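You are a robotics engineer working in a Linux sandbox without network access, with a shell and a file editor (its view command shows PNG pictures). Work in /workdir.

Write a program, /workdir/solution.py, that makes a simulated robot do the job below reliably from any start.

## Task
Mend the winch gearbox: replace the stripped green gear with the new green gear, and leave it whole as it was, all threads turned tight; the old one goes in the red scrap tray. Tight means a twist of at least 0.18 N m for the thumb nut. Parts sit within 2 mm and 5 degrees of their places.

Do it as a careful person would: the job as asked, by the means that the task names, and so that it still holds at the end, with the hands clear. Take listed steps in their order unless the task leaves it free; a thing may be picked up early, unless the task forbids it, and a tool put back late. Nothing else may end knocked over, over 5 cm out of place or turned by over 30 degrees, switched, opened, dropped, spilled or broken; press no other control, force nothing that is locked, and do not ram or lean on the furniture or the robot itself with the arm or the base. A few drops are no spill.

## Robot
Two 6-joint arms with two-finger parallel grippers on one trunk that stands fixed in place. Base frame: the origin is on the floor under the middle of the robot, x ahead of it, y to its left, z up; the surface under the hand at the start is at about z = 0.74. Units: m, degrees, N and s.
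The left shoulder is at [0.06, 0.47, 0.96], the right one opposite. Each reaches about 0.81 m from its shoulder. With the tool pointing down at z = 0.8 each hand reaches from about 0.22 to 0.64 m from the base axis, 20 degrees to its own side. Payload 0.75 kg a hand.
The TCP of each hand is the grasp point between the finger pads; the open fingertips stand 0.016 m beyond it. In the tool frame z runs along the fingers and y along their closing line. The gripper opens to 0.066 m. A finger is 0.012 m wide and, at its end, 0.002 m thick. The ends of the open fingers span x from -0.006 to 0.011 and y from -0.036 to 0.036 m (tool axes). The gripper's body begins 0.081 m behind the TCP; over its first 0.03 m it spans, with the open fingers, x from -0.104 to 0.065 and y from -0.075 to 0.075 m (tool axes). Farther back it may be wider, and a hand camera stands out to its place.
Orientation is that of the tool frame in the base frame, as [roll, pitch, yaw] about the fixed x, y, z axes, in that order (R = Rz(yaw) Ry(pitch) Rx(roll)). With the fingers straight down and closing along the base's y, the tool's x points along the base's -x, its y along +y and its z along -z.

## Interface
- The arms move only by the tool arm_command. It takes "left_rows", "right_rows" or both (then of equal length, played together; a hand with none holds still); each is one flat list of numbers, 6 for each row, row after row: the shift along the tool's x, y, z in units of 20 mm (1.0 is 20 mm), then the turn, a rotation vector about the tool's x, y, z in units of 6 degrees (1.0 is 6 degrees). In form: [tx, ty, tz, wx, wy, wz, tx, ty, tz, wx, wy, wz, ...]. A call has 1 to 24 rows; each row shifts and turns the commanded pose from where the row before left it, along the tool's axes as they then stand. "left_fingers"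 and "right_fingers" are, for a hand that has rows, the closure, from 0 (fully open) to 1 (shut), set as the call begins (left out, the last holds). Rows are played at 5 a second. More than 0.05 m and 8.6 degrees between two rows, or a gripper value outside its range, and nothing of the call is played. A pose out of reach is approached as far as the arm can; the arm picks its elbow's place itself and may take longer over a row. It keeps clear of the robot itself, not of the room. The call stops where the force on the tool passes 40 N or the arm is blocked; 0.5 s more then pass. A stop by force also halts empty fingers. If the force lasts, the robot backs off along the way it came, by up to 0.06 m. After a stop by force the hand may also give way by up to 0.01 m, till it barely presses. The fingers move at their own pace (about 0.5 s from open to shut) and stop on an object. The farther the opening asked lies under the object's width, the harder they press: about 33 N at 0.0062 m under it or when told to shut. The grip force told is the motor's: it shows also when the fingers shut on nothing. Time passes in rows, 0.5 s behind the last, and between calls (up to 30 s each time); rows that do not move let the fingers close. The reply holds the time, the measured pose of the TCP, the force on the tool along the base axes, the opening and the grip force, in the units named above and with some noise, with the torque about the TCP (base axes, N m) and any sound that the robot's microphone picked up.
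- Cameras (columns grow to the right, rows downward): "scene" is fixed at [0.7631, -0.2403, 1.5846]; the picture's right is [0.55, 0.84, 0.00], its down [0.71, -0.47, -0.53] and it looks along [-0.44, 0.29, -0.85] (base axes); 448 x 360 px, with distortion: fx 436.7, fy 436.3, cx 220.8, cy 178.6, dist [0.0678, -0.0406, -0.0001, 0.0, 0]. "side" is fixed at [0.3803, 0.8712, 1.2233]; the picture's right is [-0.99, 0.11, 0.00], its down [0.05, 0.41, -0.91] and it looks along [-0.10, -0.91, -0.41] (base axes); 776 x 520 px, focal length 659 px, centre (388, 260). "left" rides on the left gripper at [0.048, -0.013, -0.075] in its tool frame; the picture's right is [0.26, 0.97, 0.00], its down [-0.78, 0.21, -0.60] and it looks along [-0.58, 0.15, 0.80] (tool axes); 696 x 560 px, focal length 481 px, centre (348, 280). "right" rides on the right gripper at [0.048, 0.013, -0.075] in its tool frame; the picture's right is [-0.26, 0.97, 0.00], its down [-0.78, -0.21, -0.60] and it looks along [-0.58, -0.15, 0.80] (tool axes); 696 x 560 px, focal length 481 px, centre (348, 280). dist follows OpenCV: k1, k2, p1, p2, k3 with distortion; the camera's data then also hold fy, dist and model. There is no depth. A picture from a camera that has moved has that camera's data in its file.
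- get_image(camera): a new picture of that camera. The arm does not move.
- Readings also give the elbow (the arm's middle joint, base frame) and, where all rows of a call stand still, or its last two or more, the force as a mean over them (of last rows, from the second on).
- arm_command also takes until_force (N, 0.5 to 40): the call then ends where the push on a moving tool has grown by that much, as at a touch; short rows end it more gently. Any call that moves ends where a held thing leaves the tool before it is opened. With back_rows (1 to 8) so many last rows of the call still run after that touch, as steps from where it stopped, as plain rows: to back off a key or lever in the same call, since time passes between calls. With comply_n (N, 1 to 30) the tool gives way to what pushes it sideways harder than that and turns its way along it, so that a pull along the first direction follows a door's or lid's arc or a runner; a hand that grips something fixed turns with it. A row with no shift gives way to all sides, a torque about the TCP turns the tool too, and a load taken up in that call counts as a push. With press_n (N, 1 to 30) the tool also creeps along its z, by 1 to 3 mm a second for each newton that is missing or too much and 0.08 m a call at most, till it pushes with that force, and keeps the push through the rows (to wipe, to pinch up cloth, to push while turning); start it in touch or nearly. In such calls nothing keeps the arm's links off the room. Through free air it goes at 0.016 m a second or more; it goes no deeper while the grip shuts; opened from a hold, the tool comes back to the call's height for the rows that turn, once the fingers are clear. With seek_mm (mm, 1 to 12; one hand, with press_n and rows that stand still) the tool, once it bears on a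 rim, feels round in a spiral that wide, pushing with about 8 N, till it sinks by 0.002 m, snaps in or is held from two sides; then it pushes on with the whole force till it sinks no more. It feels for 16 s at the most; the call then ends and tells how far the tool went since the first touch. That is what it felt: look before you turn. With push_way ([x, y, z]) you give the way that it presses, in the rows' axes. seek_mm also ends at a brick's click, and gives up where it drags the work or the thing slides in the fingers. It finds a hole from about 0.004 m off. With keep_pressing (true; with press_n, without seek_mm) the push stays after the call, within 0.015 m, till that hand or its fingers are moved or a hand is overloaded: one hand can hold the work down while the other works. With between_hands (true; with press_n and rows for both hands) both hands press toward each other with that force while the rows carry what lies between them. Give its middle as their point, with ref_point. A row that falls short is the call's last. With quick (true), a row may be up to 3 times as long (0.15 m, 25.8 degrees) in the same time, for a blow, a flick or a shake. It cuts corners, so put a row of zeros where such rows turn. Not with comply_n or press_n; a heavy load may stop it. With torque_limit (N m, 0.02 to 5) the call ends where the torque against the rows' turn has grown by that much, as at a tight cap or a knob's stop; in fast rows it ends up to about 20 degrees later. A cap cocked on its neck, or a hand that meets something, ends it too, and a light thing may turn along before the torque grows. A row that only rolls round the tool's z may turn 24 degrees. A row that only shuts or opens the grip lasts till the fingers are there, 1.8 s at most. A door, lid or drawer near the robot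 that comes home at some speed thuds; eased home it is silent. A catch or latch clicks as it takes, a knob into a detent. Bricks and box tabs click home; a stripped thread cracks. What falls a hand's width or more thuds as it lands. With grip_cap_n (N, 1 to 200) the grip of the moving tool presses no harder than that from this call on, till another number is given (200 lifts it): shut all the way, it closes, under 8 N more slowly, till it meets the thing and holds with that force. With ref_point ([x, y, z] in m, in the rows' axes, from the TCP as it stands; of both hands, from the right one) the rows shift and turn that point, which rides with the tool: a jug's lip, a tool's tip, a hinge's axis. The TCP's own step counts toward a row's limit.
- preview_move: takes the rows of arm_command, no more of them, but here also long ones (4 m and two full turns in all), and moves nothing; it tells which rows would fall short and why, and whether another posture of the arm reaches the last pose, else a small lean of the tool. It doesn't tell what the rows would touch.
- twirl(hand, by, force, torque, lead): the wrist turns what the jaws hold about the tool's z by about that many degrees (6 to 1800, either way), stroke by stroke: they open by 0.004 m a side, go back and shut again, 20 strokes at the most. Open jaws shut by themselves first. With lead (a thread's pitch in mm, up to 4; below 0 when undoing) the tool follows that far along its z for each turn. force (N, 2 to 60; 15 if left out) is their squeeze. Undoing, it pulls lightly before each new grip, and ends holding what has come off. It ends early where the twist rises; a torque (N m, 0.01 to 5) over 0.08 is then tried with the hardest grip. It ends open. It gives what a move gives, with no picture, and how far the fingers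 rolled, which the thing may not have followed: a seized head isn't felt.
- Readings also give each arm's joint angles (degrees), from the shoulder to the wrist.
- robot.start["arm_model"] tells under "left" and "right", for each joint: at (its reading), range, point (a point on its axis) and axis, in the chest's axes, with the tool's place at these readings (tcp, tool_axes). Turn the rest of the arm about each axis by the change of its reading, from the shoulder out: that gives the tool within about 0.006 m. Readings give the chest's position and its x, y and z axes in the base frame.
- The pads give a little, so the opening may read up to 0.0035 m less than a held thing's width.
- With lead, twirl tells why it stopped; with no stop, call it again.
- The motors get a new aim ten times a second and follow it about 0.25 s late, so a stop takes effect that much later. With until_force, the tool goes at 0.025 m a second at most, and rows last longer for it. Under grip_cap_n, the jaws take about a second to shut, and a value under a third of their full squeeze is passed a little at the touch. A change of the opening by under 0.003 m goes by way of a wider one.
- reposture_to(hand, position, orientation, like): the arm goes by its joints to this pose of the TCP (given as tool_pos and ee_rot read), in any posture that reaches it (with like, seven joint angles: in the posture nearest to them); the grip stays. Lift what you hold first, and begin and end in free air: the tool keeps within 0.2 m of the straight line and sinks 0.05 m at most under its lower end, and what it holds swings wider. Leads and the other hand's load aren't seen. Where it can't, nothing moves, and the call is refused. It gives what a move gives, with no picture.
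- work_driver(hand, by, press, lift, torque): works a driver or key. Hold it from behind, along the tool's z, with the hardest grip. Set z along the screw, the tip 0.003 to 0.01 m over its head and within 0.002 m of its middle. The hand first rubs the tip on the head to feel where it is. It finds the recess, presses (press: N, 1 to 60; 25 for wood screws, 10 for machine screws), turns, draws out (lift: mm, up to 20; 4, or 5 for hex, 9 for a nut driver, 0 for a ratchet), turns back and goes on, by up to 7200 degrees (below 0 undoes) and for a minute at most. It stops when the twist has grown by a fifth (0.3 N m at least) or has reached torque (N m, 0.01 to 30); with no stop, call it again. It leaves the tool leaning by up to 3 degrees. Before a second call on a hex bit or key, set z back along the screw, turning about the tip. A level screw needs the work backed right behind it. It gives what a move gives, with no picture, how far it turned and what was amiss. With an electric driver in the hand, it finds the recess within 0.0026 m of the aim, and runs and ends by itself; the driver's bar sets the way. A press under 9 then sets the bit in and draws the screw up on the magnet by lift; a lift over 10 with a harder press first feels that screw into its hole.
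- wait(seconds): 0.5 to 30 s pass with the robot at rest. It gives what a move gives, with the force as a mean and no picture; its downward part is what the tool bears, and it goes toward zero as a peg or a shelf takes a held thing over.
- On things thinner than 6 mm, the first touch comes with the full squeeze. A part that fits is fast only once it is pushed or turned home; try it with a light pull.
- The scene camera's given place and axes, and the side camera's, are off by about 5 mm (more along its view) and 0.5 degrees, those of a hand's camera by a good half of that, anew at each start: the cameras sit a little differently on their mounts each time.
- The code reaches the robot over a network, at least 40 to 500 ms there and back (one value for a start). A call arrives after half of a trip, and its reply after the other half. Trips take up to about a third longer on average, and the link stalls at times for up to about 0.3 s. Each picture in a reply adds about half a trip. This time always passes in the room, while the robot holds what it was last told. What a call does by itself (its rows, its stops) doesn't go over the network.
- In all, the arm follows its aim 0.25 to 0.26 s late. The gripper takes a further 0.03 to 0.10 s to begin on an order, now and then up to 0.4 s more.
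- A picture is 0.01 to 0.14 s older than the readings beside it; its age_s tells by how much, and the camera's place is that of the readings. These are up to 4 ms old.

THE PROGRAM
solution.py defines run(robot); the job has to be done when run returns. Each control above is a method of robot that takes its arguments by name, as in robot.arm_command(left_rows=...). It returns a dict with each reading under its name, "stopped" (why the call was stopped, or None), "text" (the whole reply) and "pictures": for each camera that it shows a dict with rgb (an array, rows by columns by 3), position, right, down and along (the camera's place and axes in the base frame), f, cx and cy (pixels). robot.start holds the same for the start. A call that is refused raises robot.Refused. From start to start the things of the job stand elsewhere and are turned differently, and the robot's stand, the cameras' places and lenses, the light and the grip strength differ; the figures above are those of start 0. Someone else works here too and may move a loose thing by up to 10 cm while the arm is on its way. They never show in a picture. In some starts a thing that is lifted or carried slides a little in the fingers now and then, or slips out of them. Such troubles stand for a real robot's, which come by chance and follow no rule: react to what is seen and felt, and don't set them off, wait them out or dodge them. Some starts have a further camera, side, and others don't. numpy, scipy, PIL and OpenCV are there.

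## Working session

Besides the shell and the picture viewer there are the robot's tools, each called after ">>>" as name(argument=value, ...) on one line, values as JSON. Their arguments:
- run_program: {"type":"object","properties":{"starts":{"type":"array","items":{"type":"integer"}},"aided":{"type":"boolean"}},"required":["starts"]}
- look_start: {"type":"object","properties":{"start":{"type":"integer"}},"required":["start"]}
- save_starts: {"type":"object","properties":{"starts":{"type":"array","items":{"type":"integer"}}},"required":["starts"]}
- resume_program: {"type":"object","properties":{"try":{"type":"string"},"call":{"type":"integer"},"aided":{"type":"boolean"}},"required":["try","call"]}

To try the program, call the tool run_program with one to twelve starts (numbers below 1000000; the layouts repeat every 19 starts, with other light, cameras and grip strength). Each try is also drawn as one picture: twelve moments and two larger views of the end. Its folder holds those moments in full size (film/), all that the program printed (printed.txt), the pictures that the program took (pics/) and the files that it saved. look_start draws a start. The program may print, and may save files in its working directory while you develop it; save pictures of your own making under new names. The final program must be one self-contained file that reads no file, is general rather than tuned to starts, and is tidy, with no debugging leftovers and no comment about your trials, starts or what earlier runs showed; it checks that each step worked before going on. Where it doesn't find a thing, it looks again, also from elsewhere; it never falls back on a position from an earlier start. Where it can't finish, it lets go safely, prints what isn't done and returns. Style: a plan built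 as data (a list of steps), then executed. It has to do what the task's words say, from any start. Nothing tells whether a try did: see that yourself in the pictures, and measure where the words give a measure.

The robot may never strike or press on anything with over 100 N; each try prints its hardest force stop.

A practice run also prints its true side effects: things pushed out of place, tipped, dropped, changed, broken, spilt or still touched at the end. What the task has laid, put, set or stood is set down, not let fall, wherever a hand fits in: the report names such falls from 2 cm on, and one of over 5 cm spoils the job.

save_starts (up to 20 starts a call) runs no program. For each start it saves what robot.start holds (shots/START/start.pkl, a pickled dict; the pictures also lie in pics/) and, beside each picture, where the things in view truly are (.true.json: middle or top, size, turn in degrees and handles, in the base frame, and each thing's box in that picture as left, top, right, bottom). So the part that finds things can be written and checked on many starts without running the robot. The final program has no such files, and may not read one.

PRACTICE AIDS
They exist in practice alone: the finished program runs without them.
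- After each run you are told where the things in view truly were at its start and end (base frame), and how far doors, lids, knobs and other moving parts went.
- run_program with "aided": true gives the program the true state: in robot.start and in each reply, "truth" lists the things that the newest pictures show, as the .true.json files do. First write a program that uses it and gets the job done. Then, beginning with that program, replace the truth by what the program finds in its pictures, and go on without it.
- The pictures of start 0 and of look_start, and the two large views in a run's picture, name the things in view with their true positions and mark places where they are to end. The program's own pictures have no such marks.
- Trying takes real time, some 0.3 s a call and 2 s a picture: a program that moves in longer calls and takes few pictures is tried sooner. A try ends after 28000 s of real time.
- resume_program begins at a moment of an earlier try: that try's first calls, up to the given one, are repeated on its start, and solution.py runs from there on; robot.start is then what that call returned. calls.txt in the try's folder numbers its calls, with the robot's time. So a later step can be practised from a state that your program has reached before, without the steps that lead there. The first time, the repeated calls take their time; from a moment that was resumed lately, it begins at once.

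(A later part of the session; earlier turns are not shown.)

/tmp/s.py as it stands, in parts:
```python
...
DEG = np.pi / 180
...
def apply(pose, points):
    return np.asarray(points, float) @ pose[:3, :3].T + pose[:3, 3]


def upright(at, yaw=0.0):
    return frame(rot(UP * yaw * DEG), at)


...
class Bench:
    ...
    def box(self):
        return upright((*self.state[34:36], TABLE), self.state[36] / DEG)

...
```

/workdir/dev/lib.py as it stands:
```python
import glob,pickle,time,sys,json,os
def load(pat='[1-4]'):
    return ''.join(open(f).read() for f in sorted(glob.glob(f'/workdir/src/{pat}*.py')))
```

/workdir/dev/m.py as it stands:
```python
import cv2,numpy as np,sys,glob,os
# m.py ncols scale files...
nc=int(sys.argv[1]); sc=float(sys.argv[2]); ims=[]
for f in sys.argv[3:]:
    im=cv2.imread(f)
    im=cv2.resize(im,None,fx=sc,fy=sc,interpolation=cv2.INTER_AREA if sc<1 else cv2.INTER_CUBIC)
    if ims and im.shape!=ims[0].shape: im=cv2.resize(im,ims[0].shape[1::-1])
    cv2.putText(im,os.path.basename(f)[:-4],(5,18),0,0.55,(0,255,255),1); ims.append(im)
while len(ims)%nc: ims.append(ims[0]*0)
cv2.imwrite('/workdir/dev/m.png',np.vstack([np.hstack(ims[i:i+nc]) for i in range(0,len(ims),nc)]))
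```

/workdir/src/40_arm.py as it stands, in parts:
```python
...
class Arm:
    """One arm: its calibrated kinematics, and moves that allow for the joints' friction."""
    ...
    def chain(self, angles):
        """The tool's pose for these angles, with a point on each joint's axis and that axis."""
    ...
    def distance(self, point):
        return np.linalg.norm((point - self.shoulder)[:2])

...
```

```bash
cd /workdir; cat runs/020_start0/log.txt | sed 's/box \[.*\] -1[0-9.]* //' | cut -c1-200
```

```text
n001_sight score 0.44 n 217 [ 0.5  -0.25  0.36] [ 0.15 -0.03 -0.06]
n002_measure_motor-end_nut score 0.39 n 89 [ 0.   -0.01 -0.42] [-0.02 -0.    0.  ]
stroke 0 rise 6.0 seen [ 0.   -0.02  5.58]
    truth gearbo 435 46 786 y-112 t0; thumb  474 138 838 y-60 t0; thumb  518 -89 747 y84 t0
shut call 402 tips [474.85 137.18 837.1 ] ax [ 0.05 -0.11] open 26.7 sq 33.1 F [ 15.2 -10.7   0.2] T [0.15 0.33 0.  ] roll 154.9 lead [ 0.16 -0.77  0.58 -0.17 -0.26  0.15]
turned call 403 tips [474.07 137.95 836.6 ] ax [ 0.19 -0.14] open 26.4 sq 33.3 F [ 0.8 -1.2 -1.4] T [-0.19  0.1   0.08] roll -154.1 lead [ 0.12 -0.44 -0.1  -0.09  0.21 -0.72]
n003_sight score 0.48 n 279 [ 1.02 -0.88  0.22] [ 0.   -0.1  -0.29]
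n004_measure_motor-end_nut score 0.41 n 89 [-0.15 -0.26 -0.53] [ 0.03 -0.   -0.  ]
stroke 1 rise 4.9239999999999995 seen [-0.15 -0.25  4.39]
    truth gearbo 435 46 786 y-112 t0; thumb  472 139 837 y-11 t0; thumb  518 -89 747 y84 t0
shut call 409 tips [472.47 139.4  836.93] ax [0.05 0.23] open 26.4 sq 32.7 F [-2.   0.3 -1. ] T [-0.27 -0.35  0.05] roll 155.3 lead [ 0.06 -0.37  0.25 -0.24  0.18 -0.16]
turned call 410 tips [471.13 139.49 836.  ] ax [0.04 0.42] open 26.4 sq 33.1 F [ 6.2 -5.1 -0.2] T [-0.36  0.05  0.04] roll -153.9 lead [-0.09 -0.29 -0.02 -0.09  0.28 -0.72]
n005_sight score 0.49 n 251 [ 1.71 -0.95  0.36] [ 0.04 -0.13 -0.39]
n006_measure_motor-end_nut score 0.39 n 88 [ 0.   -0.12 -0.09] [-0.01  0.    0.  ]
stroke 2 rise 3.8479999999999994 seen [ 0.   -0.13  3.76]
    truth gearbo 434 47 786 y-112 t0; thumb  471 140 836 y39 t0; thumb  518 -89 747 y84 t0
shut call 415 tips [472.11 139.19 835.84] ax [ 0.47 -0.07] open 26.7 sq 33.0 F [10.9 -9.9  2.4] T [ 0.16  0.37 -0.04] roll 155.3 lead [ 0.   -0.13  0.27 -0.05 -0.02  0.18]
turned call 416 tips [471.25 139.64 834.89] ax [ 0.3  -0.09] open 26.7 sq 32.7 F [ 3.2 -2.7  0.7] T [-0.05  0.32  0.02] roll -153.9 lead [ 0.02 -0.09  0.02 -0.16  0.06 -0.49]
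n007_sight score 0.47 n 263 [ 0.76 -0.61  0.29] [ 0.06 -0.12 -0.19]
n008_measure_motor-end_nut score 0.39 n 89 [-0.07 -0.14 -0.37] [ 0.    0.03 -0.  ]
stroke 3 rise 2.7719999999999994 seen [-0.07 -0.14  2.4 ]
    truth gearbo 434 47 786 y-111 t0; thumb  470 141 835 y90 t0; thumb  518 -89 747 y84 t0
shut call 421 tips [471.3  139.39 834.52] ax [ 0.59 -0.06] open 26.4 sq 32.5 F [10.1 -7.1  3. ] T [ 0.06  0.37 -0.02] roll 155.5 lead [-0.06 -0.06  0.44 -0.03 -0.18 -0.02]
turned call 422 tips [470.96 140.04 833.87] ax [ 0.39 -0.07] open 26.4 sq 33.4 F [ 4.  -1.2 -0.3] T [-0.07  0.26  0.03] roll -153.8 lead [ 0.03 -0.11  0.32 -0.15 -0.21 -0.56]
n009_sight score 0.50 n 261 [ 0.47 -0.53  0.34] [-0.01 -0.11 -0.34]
n010_measure_motor-end_nut score 0.40 n 89 [-0.11 -0.17 -0.24] [0.01 0.03 0.  ]
stroke 4 rise 1.6959999999999993 seen [-0.11 -0.17  1.46]
    truth gearbo 433 48 786 y-111 t0; thumb  469 141 834 y142 t0; thumb  518 -89 747 y84 t0
shut call 426 tips [470.49 140.26 832.96] ax [ 0.49 -0.01] open 26.4 sq 33.2 F [ 2.8 -2.5 -0.6] T [ 0.02 -0.15  0.03] roll 155.5 lead [-0.02 -0.14  0.03 -0.03  0.03 -0.05]
CHECKPOINT 426 near seat
  20 roll 136.3 Tz 0.09 z 848.99 open 26.4 lead -0.66 []
  23 roll 133.0 Tz 0.07 z 849.00 open 26.4 lead -0.35 []
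  43 roll 113.3 Tz 0.07 z 848.90 open 26.4 lead -0.55 []
  63 roll 93.3 Tz 0.09 z 848.90 open 26.4 lead -0.51 []
  66 roll 90.2 Tz 0.04 z 848.80 open 26.4 lead -0.33 []
  86 roll 70.4 Tz 0.03 z 848.79 open 26.4 lead -0.41 []
  106 roll 50.3 Tz 0.05 z 848.81 open 26.4 lead -0.27 []
  126 roll 30.3 Tz 0.02 z 848.69 open 26.4 lead -0.23 []
  146 roll 10.2 Tz 0.03 z 848.72 open 26.4 lead -0.12 []
  166 roll -9.8 Tz 0.03 z 848.70 open 26.4 lead -0.13 []
  186 roll -29.9 Tz 0.02 z 848.68 open 26.4 lead -0.04 []
  206 roll -49.7 Tz 0.06 z 848.57 open 26.4 lead -0.25 []
  226 roll -69.8 Tz 0.05 z 848.51 open 26.4 lead -0.21 []
  246 roll -89.7 Tz 0.09 z 848.44 open 26.4 lead -0.30 []
  249 roll -92.8 Tz 0.04 z 848.43 open 26.4 lead -0.16 []
  269 roll -112.9 Tz 0.05 z 848.41 open 26.4 lead -0.12 []
  289 roll -132.6 Tz 0.05 z 848.34 open 26.4 lead -0.33 []
  309 roll -152.5 Tz 0.05 z 848.37 open 26.4 lead -0.35 []
  329 roll -172.0 Tz 0.17 z 848.49 open 26.4 lead -0.83 []
n011_sight score 0.47 n 186 [0.3  0.11 0.14] [ 0.08 -0.09  0.01]
n012_measure_motor-end_nut score 0.39 n 89 [0.06 0.02 0.02] [-0.02 -0.01  0.  ]
stroke 5 rise 0.5536388888888885 seen [0.06 0.02 0.57]
    truth gearbo 433 48 786 y-111 t0; thumb  469 141 832 y174 t0; thumb  518 -89 747 y84 t0
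shut call 451 tips [469.7  141.37 832.42] ax [0.33 0.27] open 26.4 sq 32.8 F [-4.   2.2  0.4] T [-0.19 -0.33  0.01] roll 155.4 lead [ 0.01 -0.02  0.02 -0.1   0.12  0.02]
  20 roll 137.8 Tz 0.35 z 848.47 open 26.4 lead -2.10 []
  23 roll 134.8 Tz 0.36 z 848.46 open 26.4 lead -2.00 []
  26 roll 131.8 Tz 0.44 z 848.49 open 26.4 lead -1.98 []
  29 roll 129.1 Tz 0.41 z 848.48 open 26.4 lead -2.17 []
  32 roll 126.4 Tz 0.47 z 848.49 open 26.4 lead -2.34 []
    truth gearbo 433 48 786 y-111 t0; thumb  469 141 832 y156 t0; thumb  518 -89 747 y84 t0
  35 roll 123.5 Tz 0.49 z 848.55 open 26.7 lead -2.39 []
  38 roll 120.7 Tz 0.52 z 848.46 open 26.7 lead -2.56 []
  41 roll 117.3 Tz 0.49 z 848.47 open 26.7 lead -2.14 []
  44 roll 114.2 Tz 0.44 z 848.58 open 26.7 lead -2.03 []
  47 roll 110.5 Tz 0.35 z 848.75 open 26.7 lead -1.42 []
    truth gearbo 433 48 786 y-111 t0; thumb  469 141 832 y152 t0; thumb  518 -89 747 y84 t0
  50 roll 107.4 Tz 0.33 z 848.87 open 26.7 lead -1.35 []
  53 roll 104.4 Tz 0.31 z 848.88 open 26.7 lead -1.38 []
  56 roll 101.7 Tz 0.40 z 848.98 open 26.7 lead -1.70 []
  59 roll 99.1 Tz 0.46 z 848.99 open 26.7 lead -2.11 []
  62 roll 96.5 Tz 0.53 z 849.09 open 26.7 lead -2.46 []
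    truth gearbo 433 48 786 y-111 t0; thumb  469 142 832 y152 t0; thumb  518 -89 747 y84 t0
  65 roll 93.0 Tz 0.39 z 849.06 open 26.7 lead -1.89 []
  68 roll 90.2 Tz 0.46 z 849.08 open 26.7 lead -2.08 []
  71 roll 86.9 Tz 0.40 z 849.11 open 26.7 lead -1.77 []
  74 roll 83.7 Tz 0.31 z 849.32 open 26.7 lead -1.54 []
  77 roll 79.9 Tz 0.23 z 849.33 open 26.7 lead -0.81 []
    truth gearbo 432 48 786 y-111 t0; thumb  468 142 832 y151 t0; thumb  518 -89 747 y84 t0
  80 roll 77.7 Tz 0.37 z 849.35 open 26.4 lead -1.63 []
  83 roll 74.9 Tz 0.42 z 849.36 open 26.4 lead -1.86 []
  86 roll 72.5 Tz 0.48 z 849.46 open 26.4 lead -2.38 []
  89 roll 69.5 Tz 0.45 z 849.45 open 26.4 lead -2.30 []
  92 roll 66.4 Tz 0.39 z 849.50 open 26.4 lead -2.08 []
    truth gearbo 432 49 786 y-111 t0; thumb  467 142 832 y150 t0; thumb  518 -89 747 y84 t0
  95 roll 62.8 Tz 0.38 z 849.23 open 26.4 lead -1.55 []
  98 roll 59.7 Tz 0.31 z 849.22 open 26.4 lead -1.41 []
```

```bash
cd /workdir && cat > dev/r2.py <<'EOF'
import sys; sys.path.insert(0,'/workdir/dev')
from lib import *
exec(load())
np.set_printoptions(precision=0, suppress=True, linewidth=220)
class R: pass
for s in range(19):
    r=R(); r.start=pickle.load(open(f'/workdir/shots/{s}/start.pkl','rb'))
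    arms=[Arm(r,n,np.zeros(17)) for n in ('left','right')]
    if s==0:
        a=arms[0]; print(a.points, a.limits/DEG)
        for e in (0,5,10,16,20,25,30):
            q=a.home.copy(); q[2]=e*DEG; _,p,_=a.chain(q); print(e, np.linalg.norm(p[4]-p[1]))
    T={}
    for c in ('scene','side','left','right'):
        f=glob.glob(f'/workdir/shots/{s}/pics/*{c}.true.json')
        if f:
            d=json.load(open(f[0])); d=d if isinstance(d,list) else d.get('things',d)
            for t in d: T[t['name']]=t
    c=T['gearbox case']; box=upright((1000*c['centre'][0],1000*c['centre'][1],740),c['yaw'])
    row=[]
    for x in (-100,0,18,54,100):
        p=apply(box,(x,0,0)); row.append('%3d/%3d'%tuple(a.distance(p) for a in arms))
    g=1000*np.array(T['green gear']['centre']); t=1000*np.array(T['red scrap tray']['centre'])
    print('%2d'%s, box[:2,3], '%4d'%c['yaw'], ' '.join(row), '| new',g,'%3d/%3d'%tuple(a.distance(g) for a in arms),'t%d'%T['green gear'].get('tilt',0), '| tray',t[:2],'%3d'%arms[1].distance(t), 'peg',1000*np.array(T['peg board']['centre'][:2]))
EOF
OMP_NUM_THREADS=1 python3 dev/r2.py
```

```text
[[  60.  470.  912.]
 [  60.  470.  960.]
 [ 139.  371. 1238.]
 [ 264.  215. 1244.]
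 [ 326.  136. 1247.]
 [ 325.  138. 1142.]] [[-175.  175.]
 [-104.   70.]
 [   2.  178.]
 [-175.  175.]
 [-105.  126.]
 [-175.  175.]]
0 602.8827261642741
5 604.8935242292357
10 605.7529810622209
16 605.2624092177575
20 604.0135204692729
25 601.4179151381612
30 597.677586479699
 0 [437.  46.] -113 532/736 567/639 575/621 592/586 616/542 | new [413. 346. 764.] 374/889 t16 | tray [ 438. -162.] 487 peg [446. 295.]
 1 [ 458. -142.]  -89 647/583 730/515 745/504 776/483 816/460 | new [489. 107. 763.] 561/719 t13 | tray [ 414. -369.] 368 peg [401. 142.]
 2 [331.  54.]  -55 396/642 496/589 514/581 550/566 596/550 | new [330. 238. 769.] 355/757 t10 | tray [ 380. -191.] 424 peg [373. 277.]
 3 [413.   1.]  -71 492/650 587/588 604/578 638/560 682/538 | new [494. 272. 770.] 477/859 t10 | tray [ 482. -299.] 455 peg [426. 247.]
 4 [479. -94.]  -97 633/641 702/562 715/549 742/523 778/492 | new [461. 157. 765.] 508/744 t19 | tray [ 466. -357.] 421 peg [447. 209.]Traceback (most recent call last):
  File "/workdir/dev/r2.py", line 23, in <module>
    g=1000*np.array(T['green gear']['centre']); t=1000*np.array(T['red scrap tray']['centre'])
                                                                ~^^^^^^^^^^^^^^^^^^
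KeyError: 'red scrap tray'
```

```bash
cd /workdir && python3 dev/m.py 4 1.1 $(for s in 0 1 2 3 4 5 6 7 8 9 10 11; do ls shots/$s/pics/*scene.png; done)
```

```text
(no output)
```

View /workdir/dev/m.png

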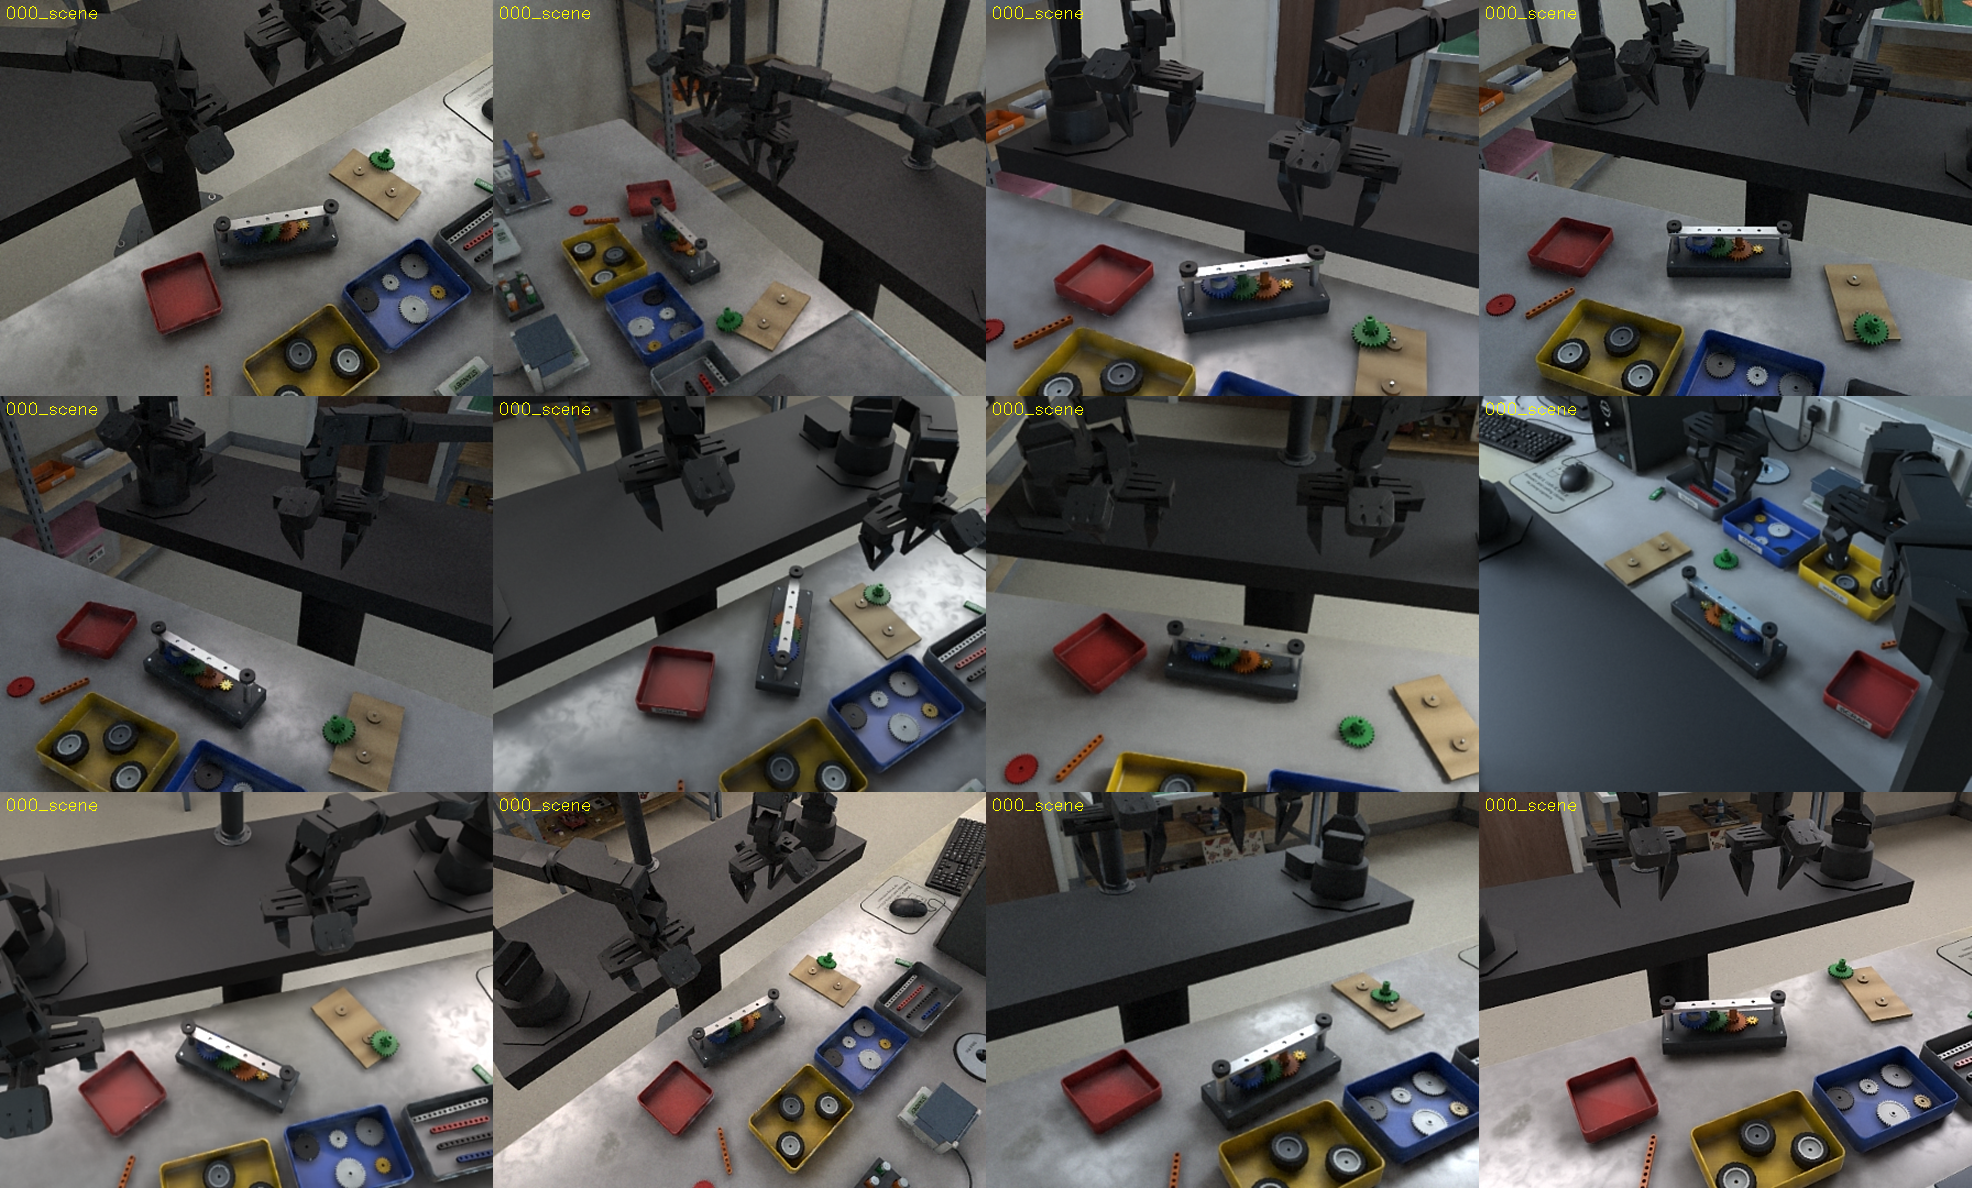

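```bash
cd /workdir && sed -i "s/t=1000\*np.array(T\['red scrap tray'\]\['centre'\])/t=1000*np.array(T['winch scrap']['top'])/" dev/r2.py && OMP_NUM_THREADS=1 python3 dev/r2.py | tail -19;  python3 dev/m.py 4 1.1 $(for s in 12 13 14 15 16 17 18; do ls shots/$s/pics/*scene.png; done); ls shots/*/pics/*side.png | wc -l
```

```text
10 605.7529810622209
16 605.2624092177575
20 604.0135204692729
25 601.4179151381612
30 597.677586479699
 0 [437.  46.] -113 532/736 567/639 575/621 592/586 616/542 | new [413. 346. 764.] 374/889 t16 | tray [ 438. -162.] 487 peg [446. 295.]
 1 [ 458. -142.]  -89 647/583 730/515 745/504 776/483 816/460 | new [489. 107. 763.] 561/719 t13 | tray [ 414. -369.] 368 peg [401. 142.]
 2 [331.  54.]  -55 396/642 496/589 514/581 550/566 596/550 | new [330. 238. 769.] 355/757 t10 | tray [ 380. -191.] 424 peg [373. 277.]
 3 [413.   1.]  -71 492/650 587/588 604/578 638/560 682/538 | new [494. 272. 770.] 477/859 t10 | tray [ 482. -299.] 455 peg [426. 247.]
 4 [479. -94.]  -97 633/641 702/562 715/549 742/523 778/492 | new [461. 157. 765.] 508/744 t19 | tray [ 466. -357.] 421 peg [447. 209.]
 5 [342.  54.]  -43 405/627 502/595 520/590 555/583 600/577 | new [352. 279. 767.] 348/803 t0 | tray [ 317. -166.] 398 peg [392. 236.]
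 6 [360. -56.]  -92 523/596 605/511 620/496 652/467 692/431 | new [443. 155. 757.] 495/733 t0 | tray [ 370. -293.] 356 peg [406. 292.]
 7 [288. -21.]  -89 451/593 541/503 557/487 591/456 634/417 | new [431. 130. 757.] 503/705 t0 | tray [ 365. -288.] 355 peg [316. 253.]
 8 [ 356. -125.] -131 632/554 664/454 671/436 687/400 708/354 | new [377. 172. 770.] 435/715 t9 | tray [ 354. -342.] 320 peg [320. 131.]
 9 [ 379. -157.] -101 627/532 703/446 717/432 746/403 784/368 | new [385. 178. 764.] 436/724 t17 | tray [ 410. -366.] 365 peg [418. 126.]
10 [464.  52.]  -83 505/734 581/660 595/647 625/622 663/593 | new [366. 369. 770.] 322/893 t7 | tray [ 366. -189.] 415 peg [358. 356.]
11 [413. -50.] -110 575/643 628/548 639/531 661/498 691/455 | new [341. 271. 767.] 344/792 t0 | tray [ 479. -280.] 460 peg [425. 290.]
12 [ 394. -121.]  -91 594/560 678/483 694/470 725/444 766/415 | new [364. 163. 770.] 432/702 t10 | tray [ 410. -373.] 363 peg [421. 204.]
13 [368.  26.] -131 524/682 540/583 545/566 556/530 573/485 | new [342. 312. 765.] 323/831 t19 | tray [ 359. -260.] 365 peg [374. 255.]
19Traceback (most recent call last):
  File "/workdir/dev/r2.py", line 24, in <module>
    print('%2d'%s, box[:2,3], '%4d'%c['yaw'], ' '.join(row), '| new',g,'%3d/%3d'%tuple(a.distance(g) for a in arms),'t%d'%T['green gear'].get('tilt',0), '| tray',t[:2],'%3d'%arms[1].distance(t), 'peg',1000*np.array(T['peg board']['centre'][:2]))
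                                                                                                                                                                                                                       ~^^^^^^^^^^^^^
KeyError: 'peg board'
```

View /workdir/dev/m.png

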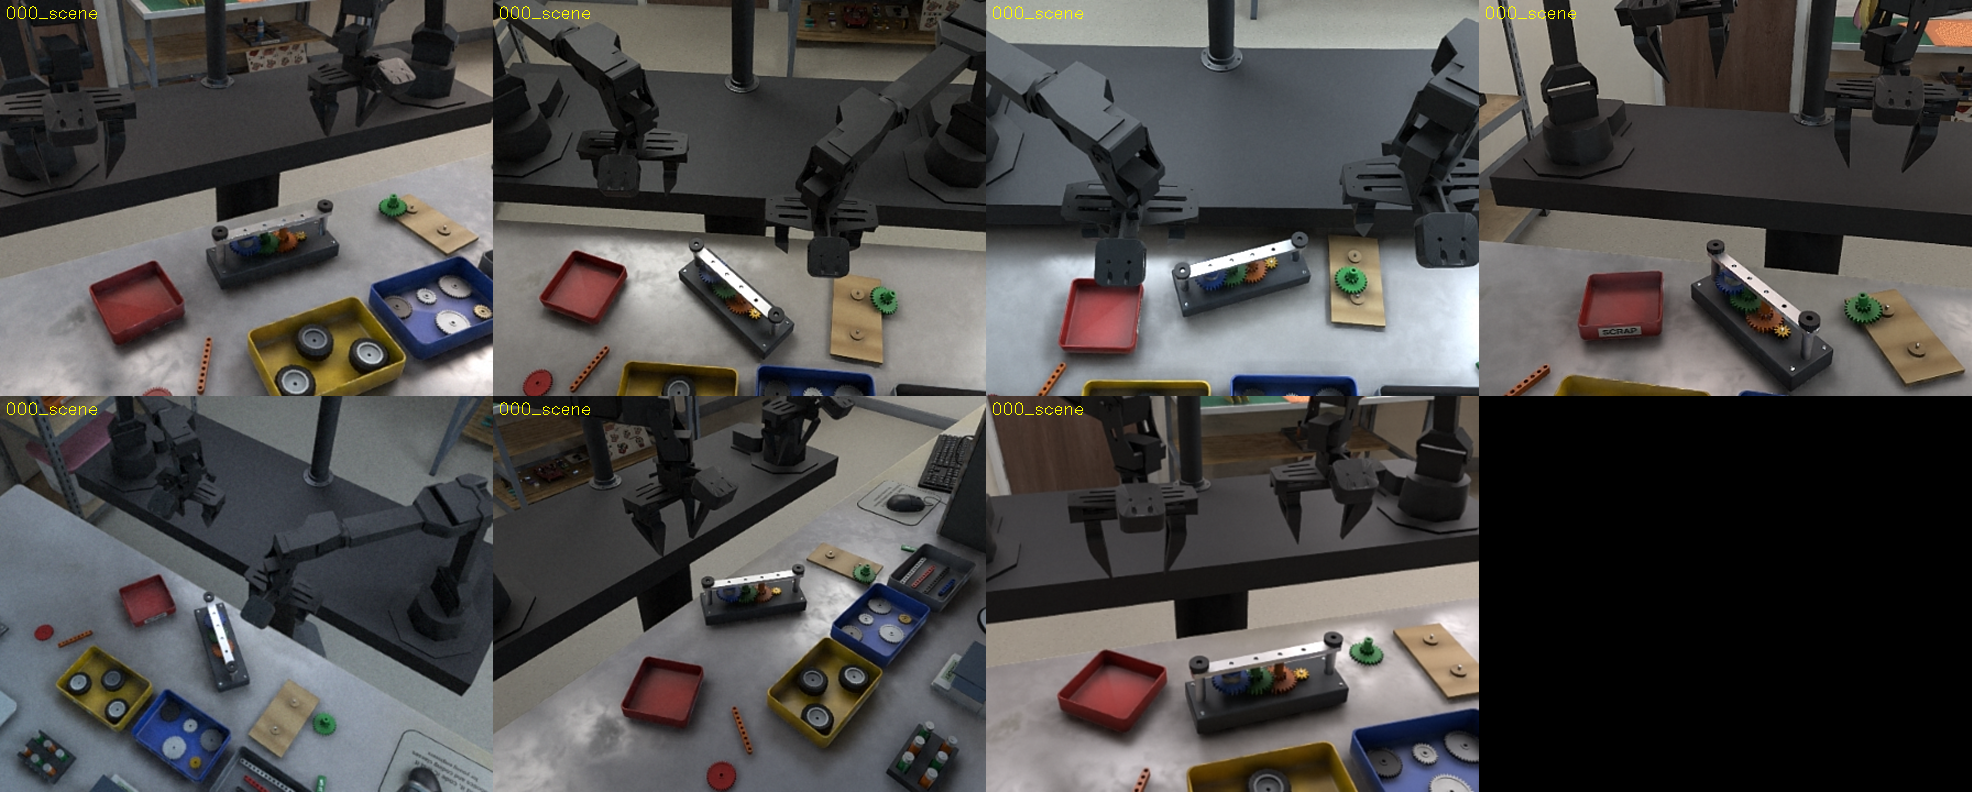

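>>> save_starts(starts=[19,20,21,22,23,24,25,26,27,28,29,30,31,32,33,34,35,36,37])

```text
shots/19: start.pkl, pics/000_scene.true.json, pics/000_right.true.json, pics/000_left.true.json, pics/000_side.true.json
shots/20: start.pkl, pics/000_scene.true.json, pics/000_right.true.json, pics/000_left.true.json, pics/000_side.true.json
shots/21: start.pkl, pics/000_scene.true.json, pics/000_right.true.json, pics/000_left.true.json, pics/000_side.true.json
shots/22: start.pkl, pics/000_scene.true.json, pics/000_right.true.json, pics/000_left.true.json, pics/000_side.true.json
shots/23: start.pkl, pics/000_scene.true.json, pics/000_right.true.json, pics/000_left.true.json, pics/000_side.true.json
shots/24: start.pkl, pics/000_scene.true.json, pics/000_right.true.json, pics/000_left.true.json, pics/000_side.true.json
shots/25: start.pkl, pics/000_scene.true.json, pics/000_right.true.json, pics/000_left.true.json, pics/000_side.true.json
shots/26: start.pkl, pics/000_scene.true.json, pics/000_right.true.json, pics/000_left.true.json, pics/000_side.true.json
shots/27: start.pkl, pics/000_scene.true.json, pics/000_right.true.json, pics/000_left.true.json, pics/000_side.true.json
shots/28: start.pkl, pics/000_scene.true.json, pics/000_right.true.json, pics/000_left.true.json, pics/000_side.true.json
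shots/29: start.pkl, pics/000_scene.true.json, pics/000_right.true.json, pics/000_left.true.json, pics/000_side.true.json
shots/30: start.pkl, pics/000_scene.true.json, pics/000_right.true.json, pics/000_left.true.json, pics/000_side.true.json
shots/31: start.pkl, pics/000_scene.true.json, pics/000_right.true.json, pics/000_left.true.json, pics/000_side.true.json
shots/32: start.pkl, pics/000_scene.true.json, pics/000_right.true.json, pics/000_left.true.json, pics/000_side.true.json
shots/33: start.pkl, pics/000_scene.true.json, pics/000_right.true.json, pics/000_left.true.json, pics/000_side.true.json
shots/34: start.pkl, pics/000_scene.true.json, pics/000_right.true.json, pics/000_left.true.json, pics/000_side.true.json
shots/35: start.pkl, pics/000_scene.true.json, pics/000_right.true.json, pics/000_left.true.json, pics/000_side.true.json
shots/36: start.pkl, pics/000_scene.true.json, pics/000_right.true.json, pics/000_left.true.json, pics/000_side.true.json
shots/37: start.pkl, pics/000_scene.true.json, pics/000_right.true.json, pics/000_left.true.json, pics/000_side.true.json
```

```bash
cd /workdir && sed -i "s/1000\*np.array(T\['peg board'\]\['centre'\]\[:2\])/1000*np.array(T.get('peg board',{'centre':[0,0]})['centre'][:2])/; s/range(19)/list(range(14,19))+[19,20,23,34]/" dev/r2.py && OMP_NUM_THREADS=1 python3 dev/r2.py | tail -9;  python3 dev/m.py 4 1.1 $(for s in 19 20 21 22 23 24 25 26 27 28 29 30; do ls shots/$s/pics/*scene.png; done)
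```

```text
14 [270.  42.]  -73 378/633 476/553 494/539 530/512 575/480 | new [273. 233. 770.] 318/734 t7 | tray [ 343. -188.] 399 peg [0 0]
15 [403. -68.] -134 622/628 638/528 642/510 652/474 668/428 | new [352.  88. 769.] 480/629 t10 | tray [ 395. -274.] 388 peg [380. 141.]
16 [375.  61.] -129 502/716 516/617 520/599 531/564 548/518 | new [402. 372. 757.] 355/908 t0 | tray [ 373. -178.] 428 peg [440. 288.]
17 [368. -16.] -124 543/648 575/548 582/530 599/494 622/448 | new [503. 242. 770.] 498/838 t7 | tray [ 408. -305.] 385 peg [435. 260.]
18 [431.  -4.]  -87 523/673 601/595 616/582 646/556 686/524 | new [368. 190. 757.] 416/728 t0 | tray [ 369. -222.] 396 peg [409. 305.]
19 [437.  46.] -113 532/736 567/639 575/621 592/586 616/542 | new [413. 346. 764.] 374/889 t16 | tray [ 438. -162.] 487 peg [446. 295.]
20 [ 458. -142.]  -89 647/583 730/515 745/504 776/483 816/460 | new [489. 107. 763.] 561/719 t13 | tray [ 414. -369.] 368 peg [401. 142.]
23 [479. -94.]  -97 633/641 702/562 715/549 742/523 778/492 | new [461. 157. 765.] 508/744 t19 | tray [ 466. -357.] 421 peg [447. 209.]
34 [403. -68.] -134 622/628 638/528 642/510 652/474 668/428 | new [352.  88. 769.] 480/629 t10 | tray [ 395. -274.] 388 peg [380. 141.]
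```

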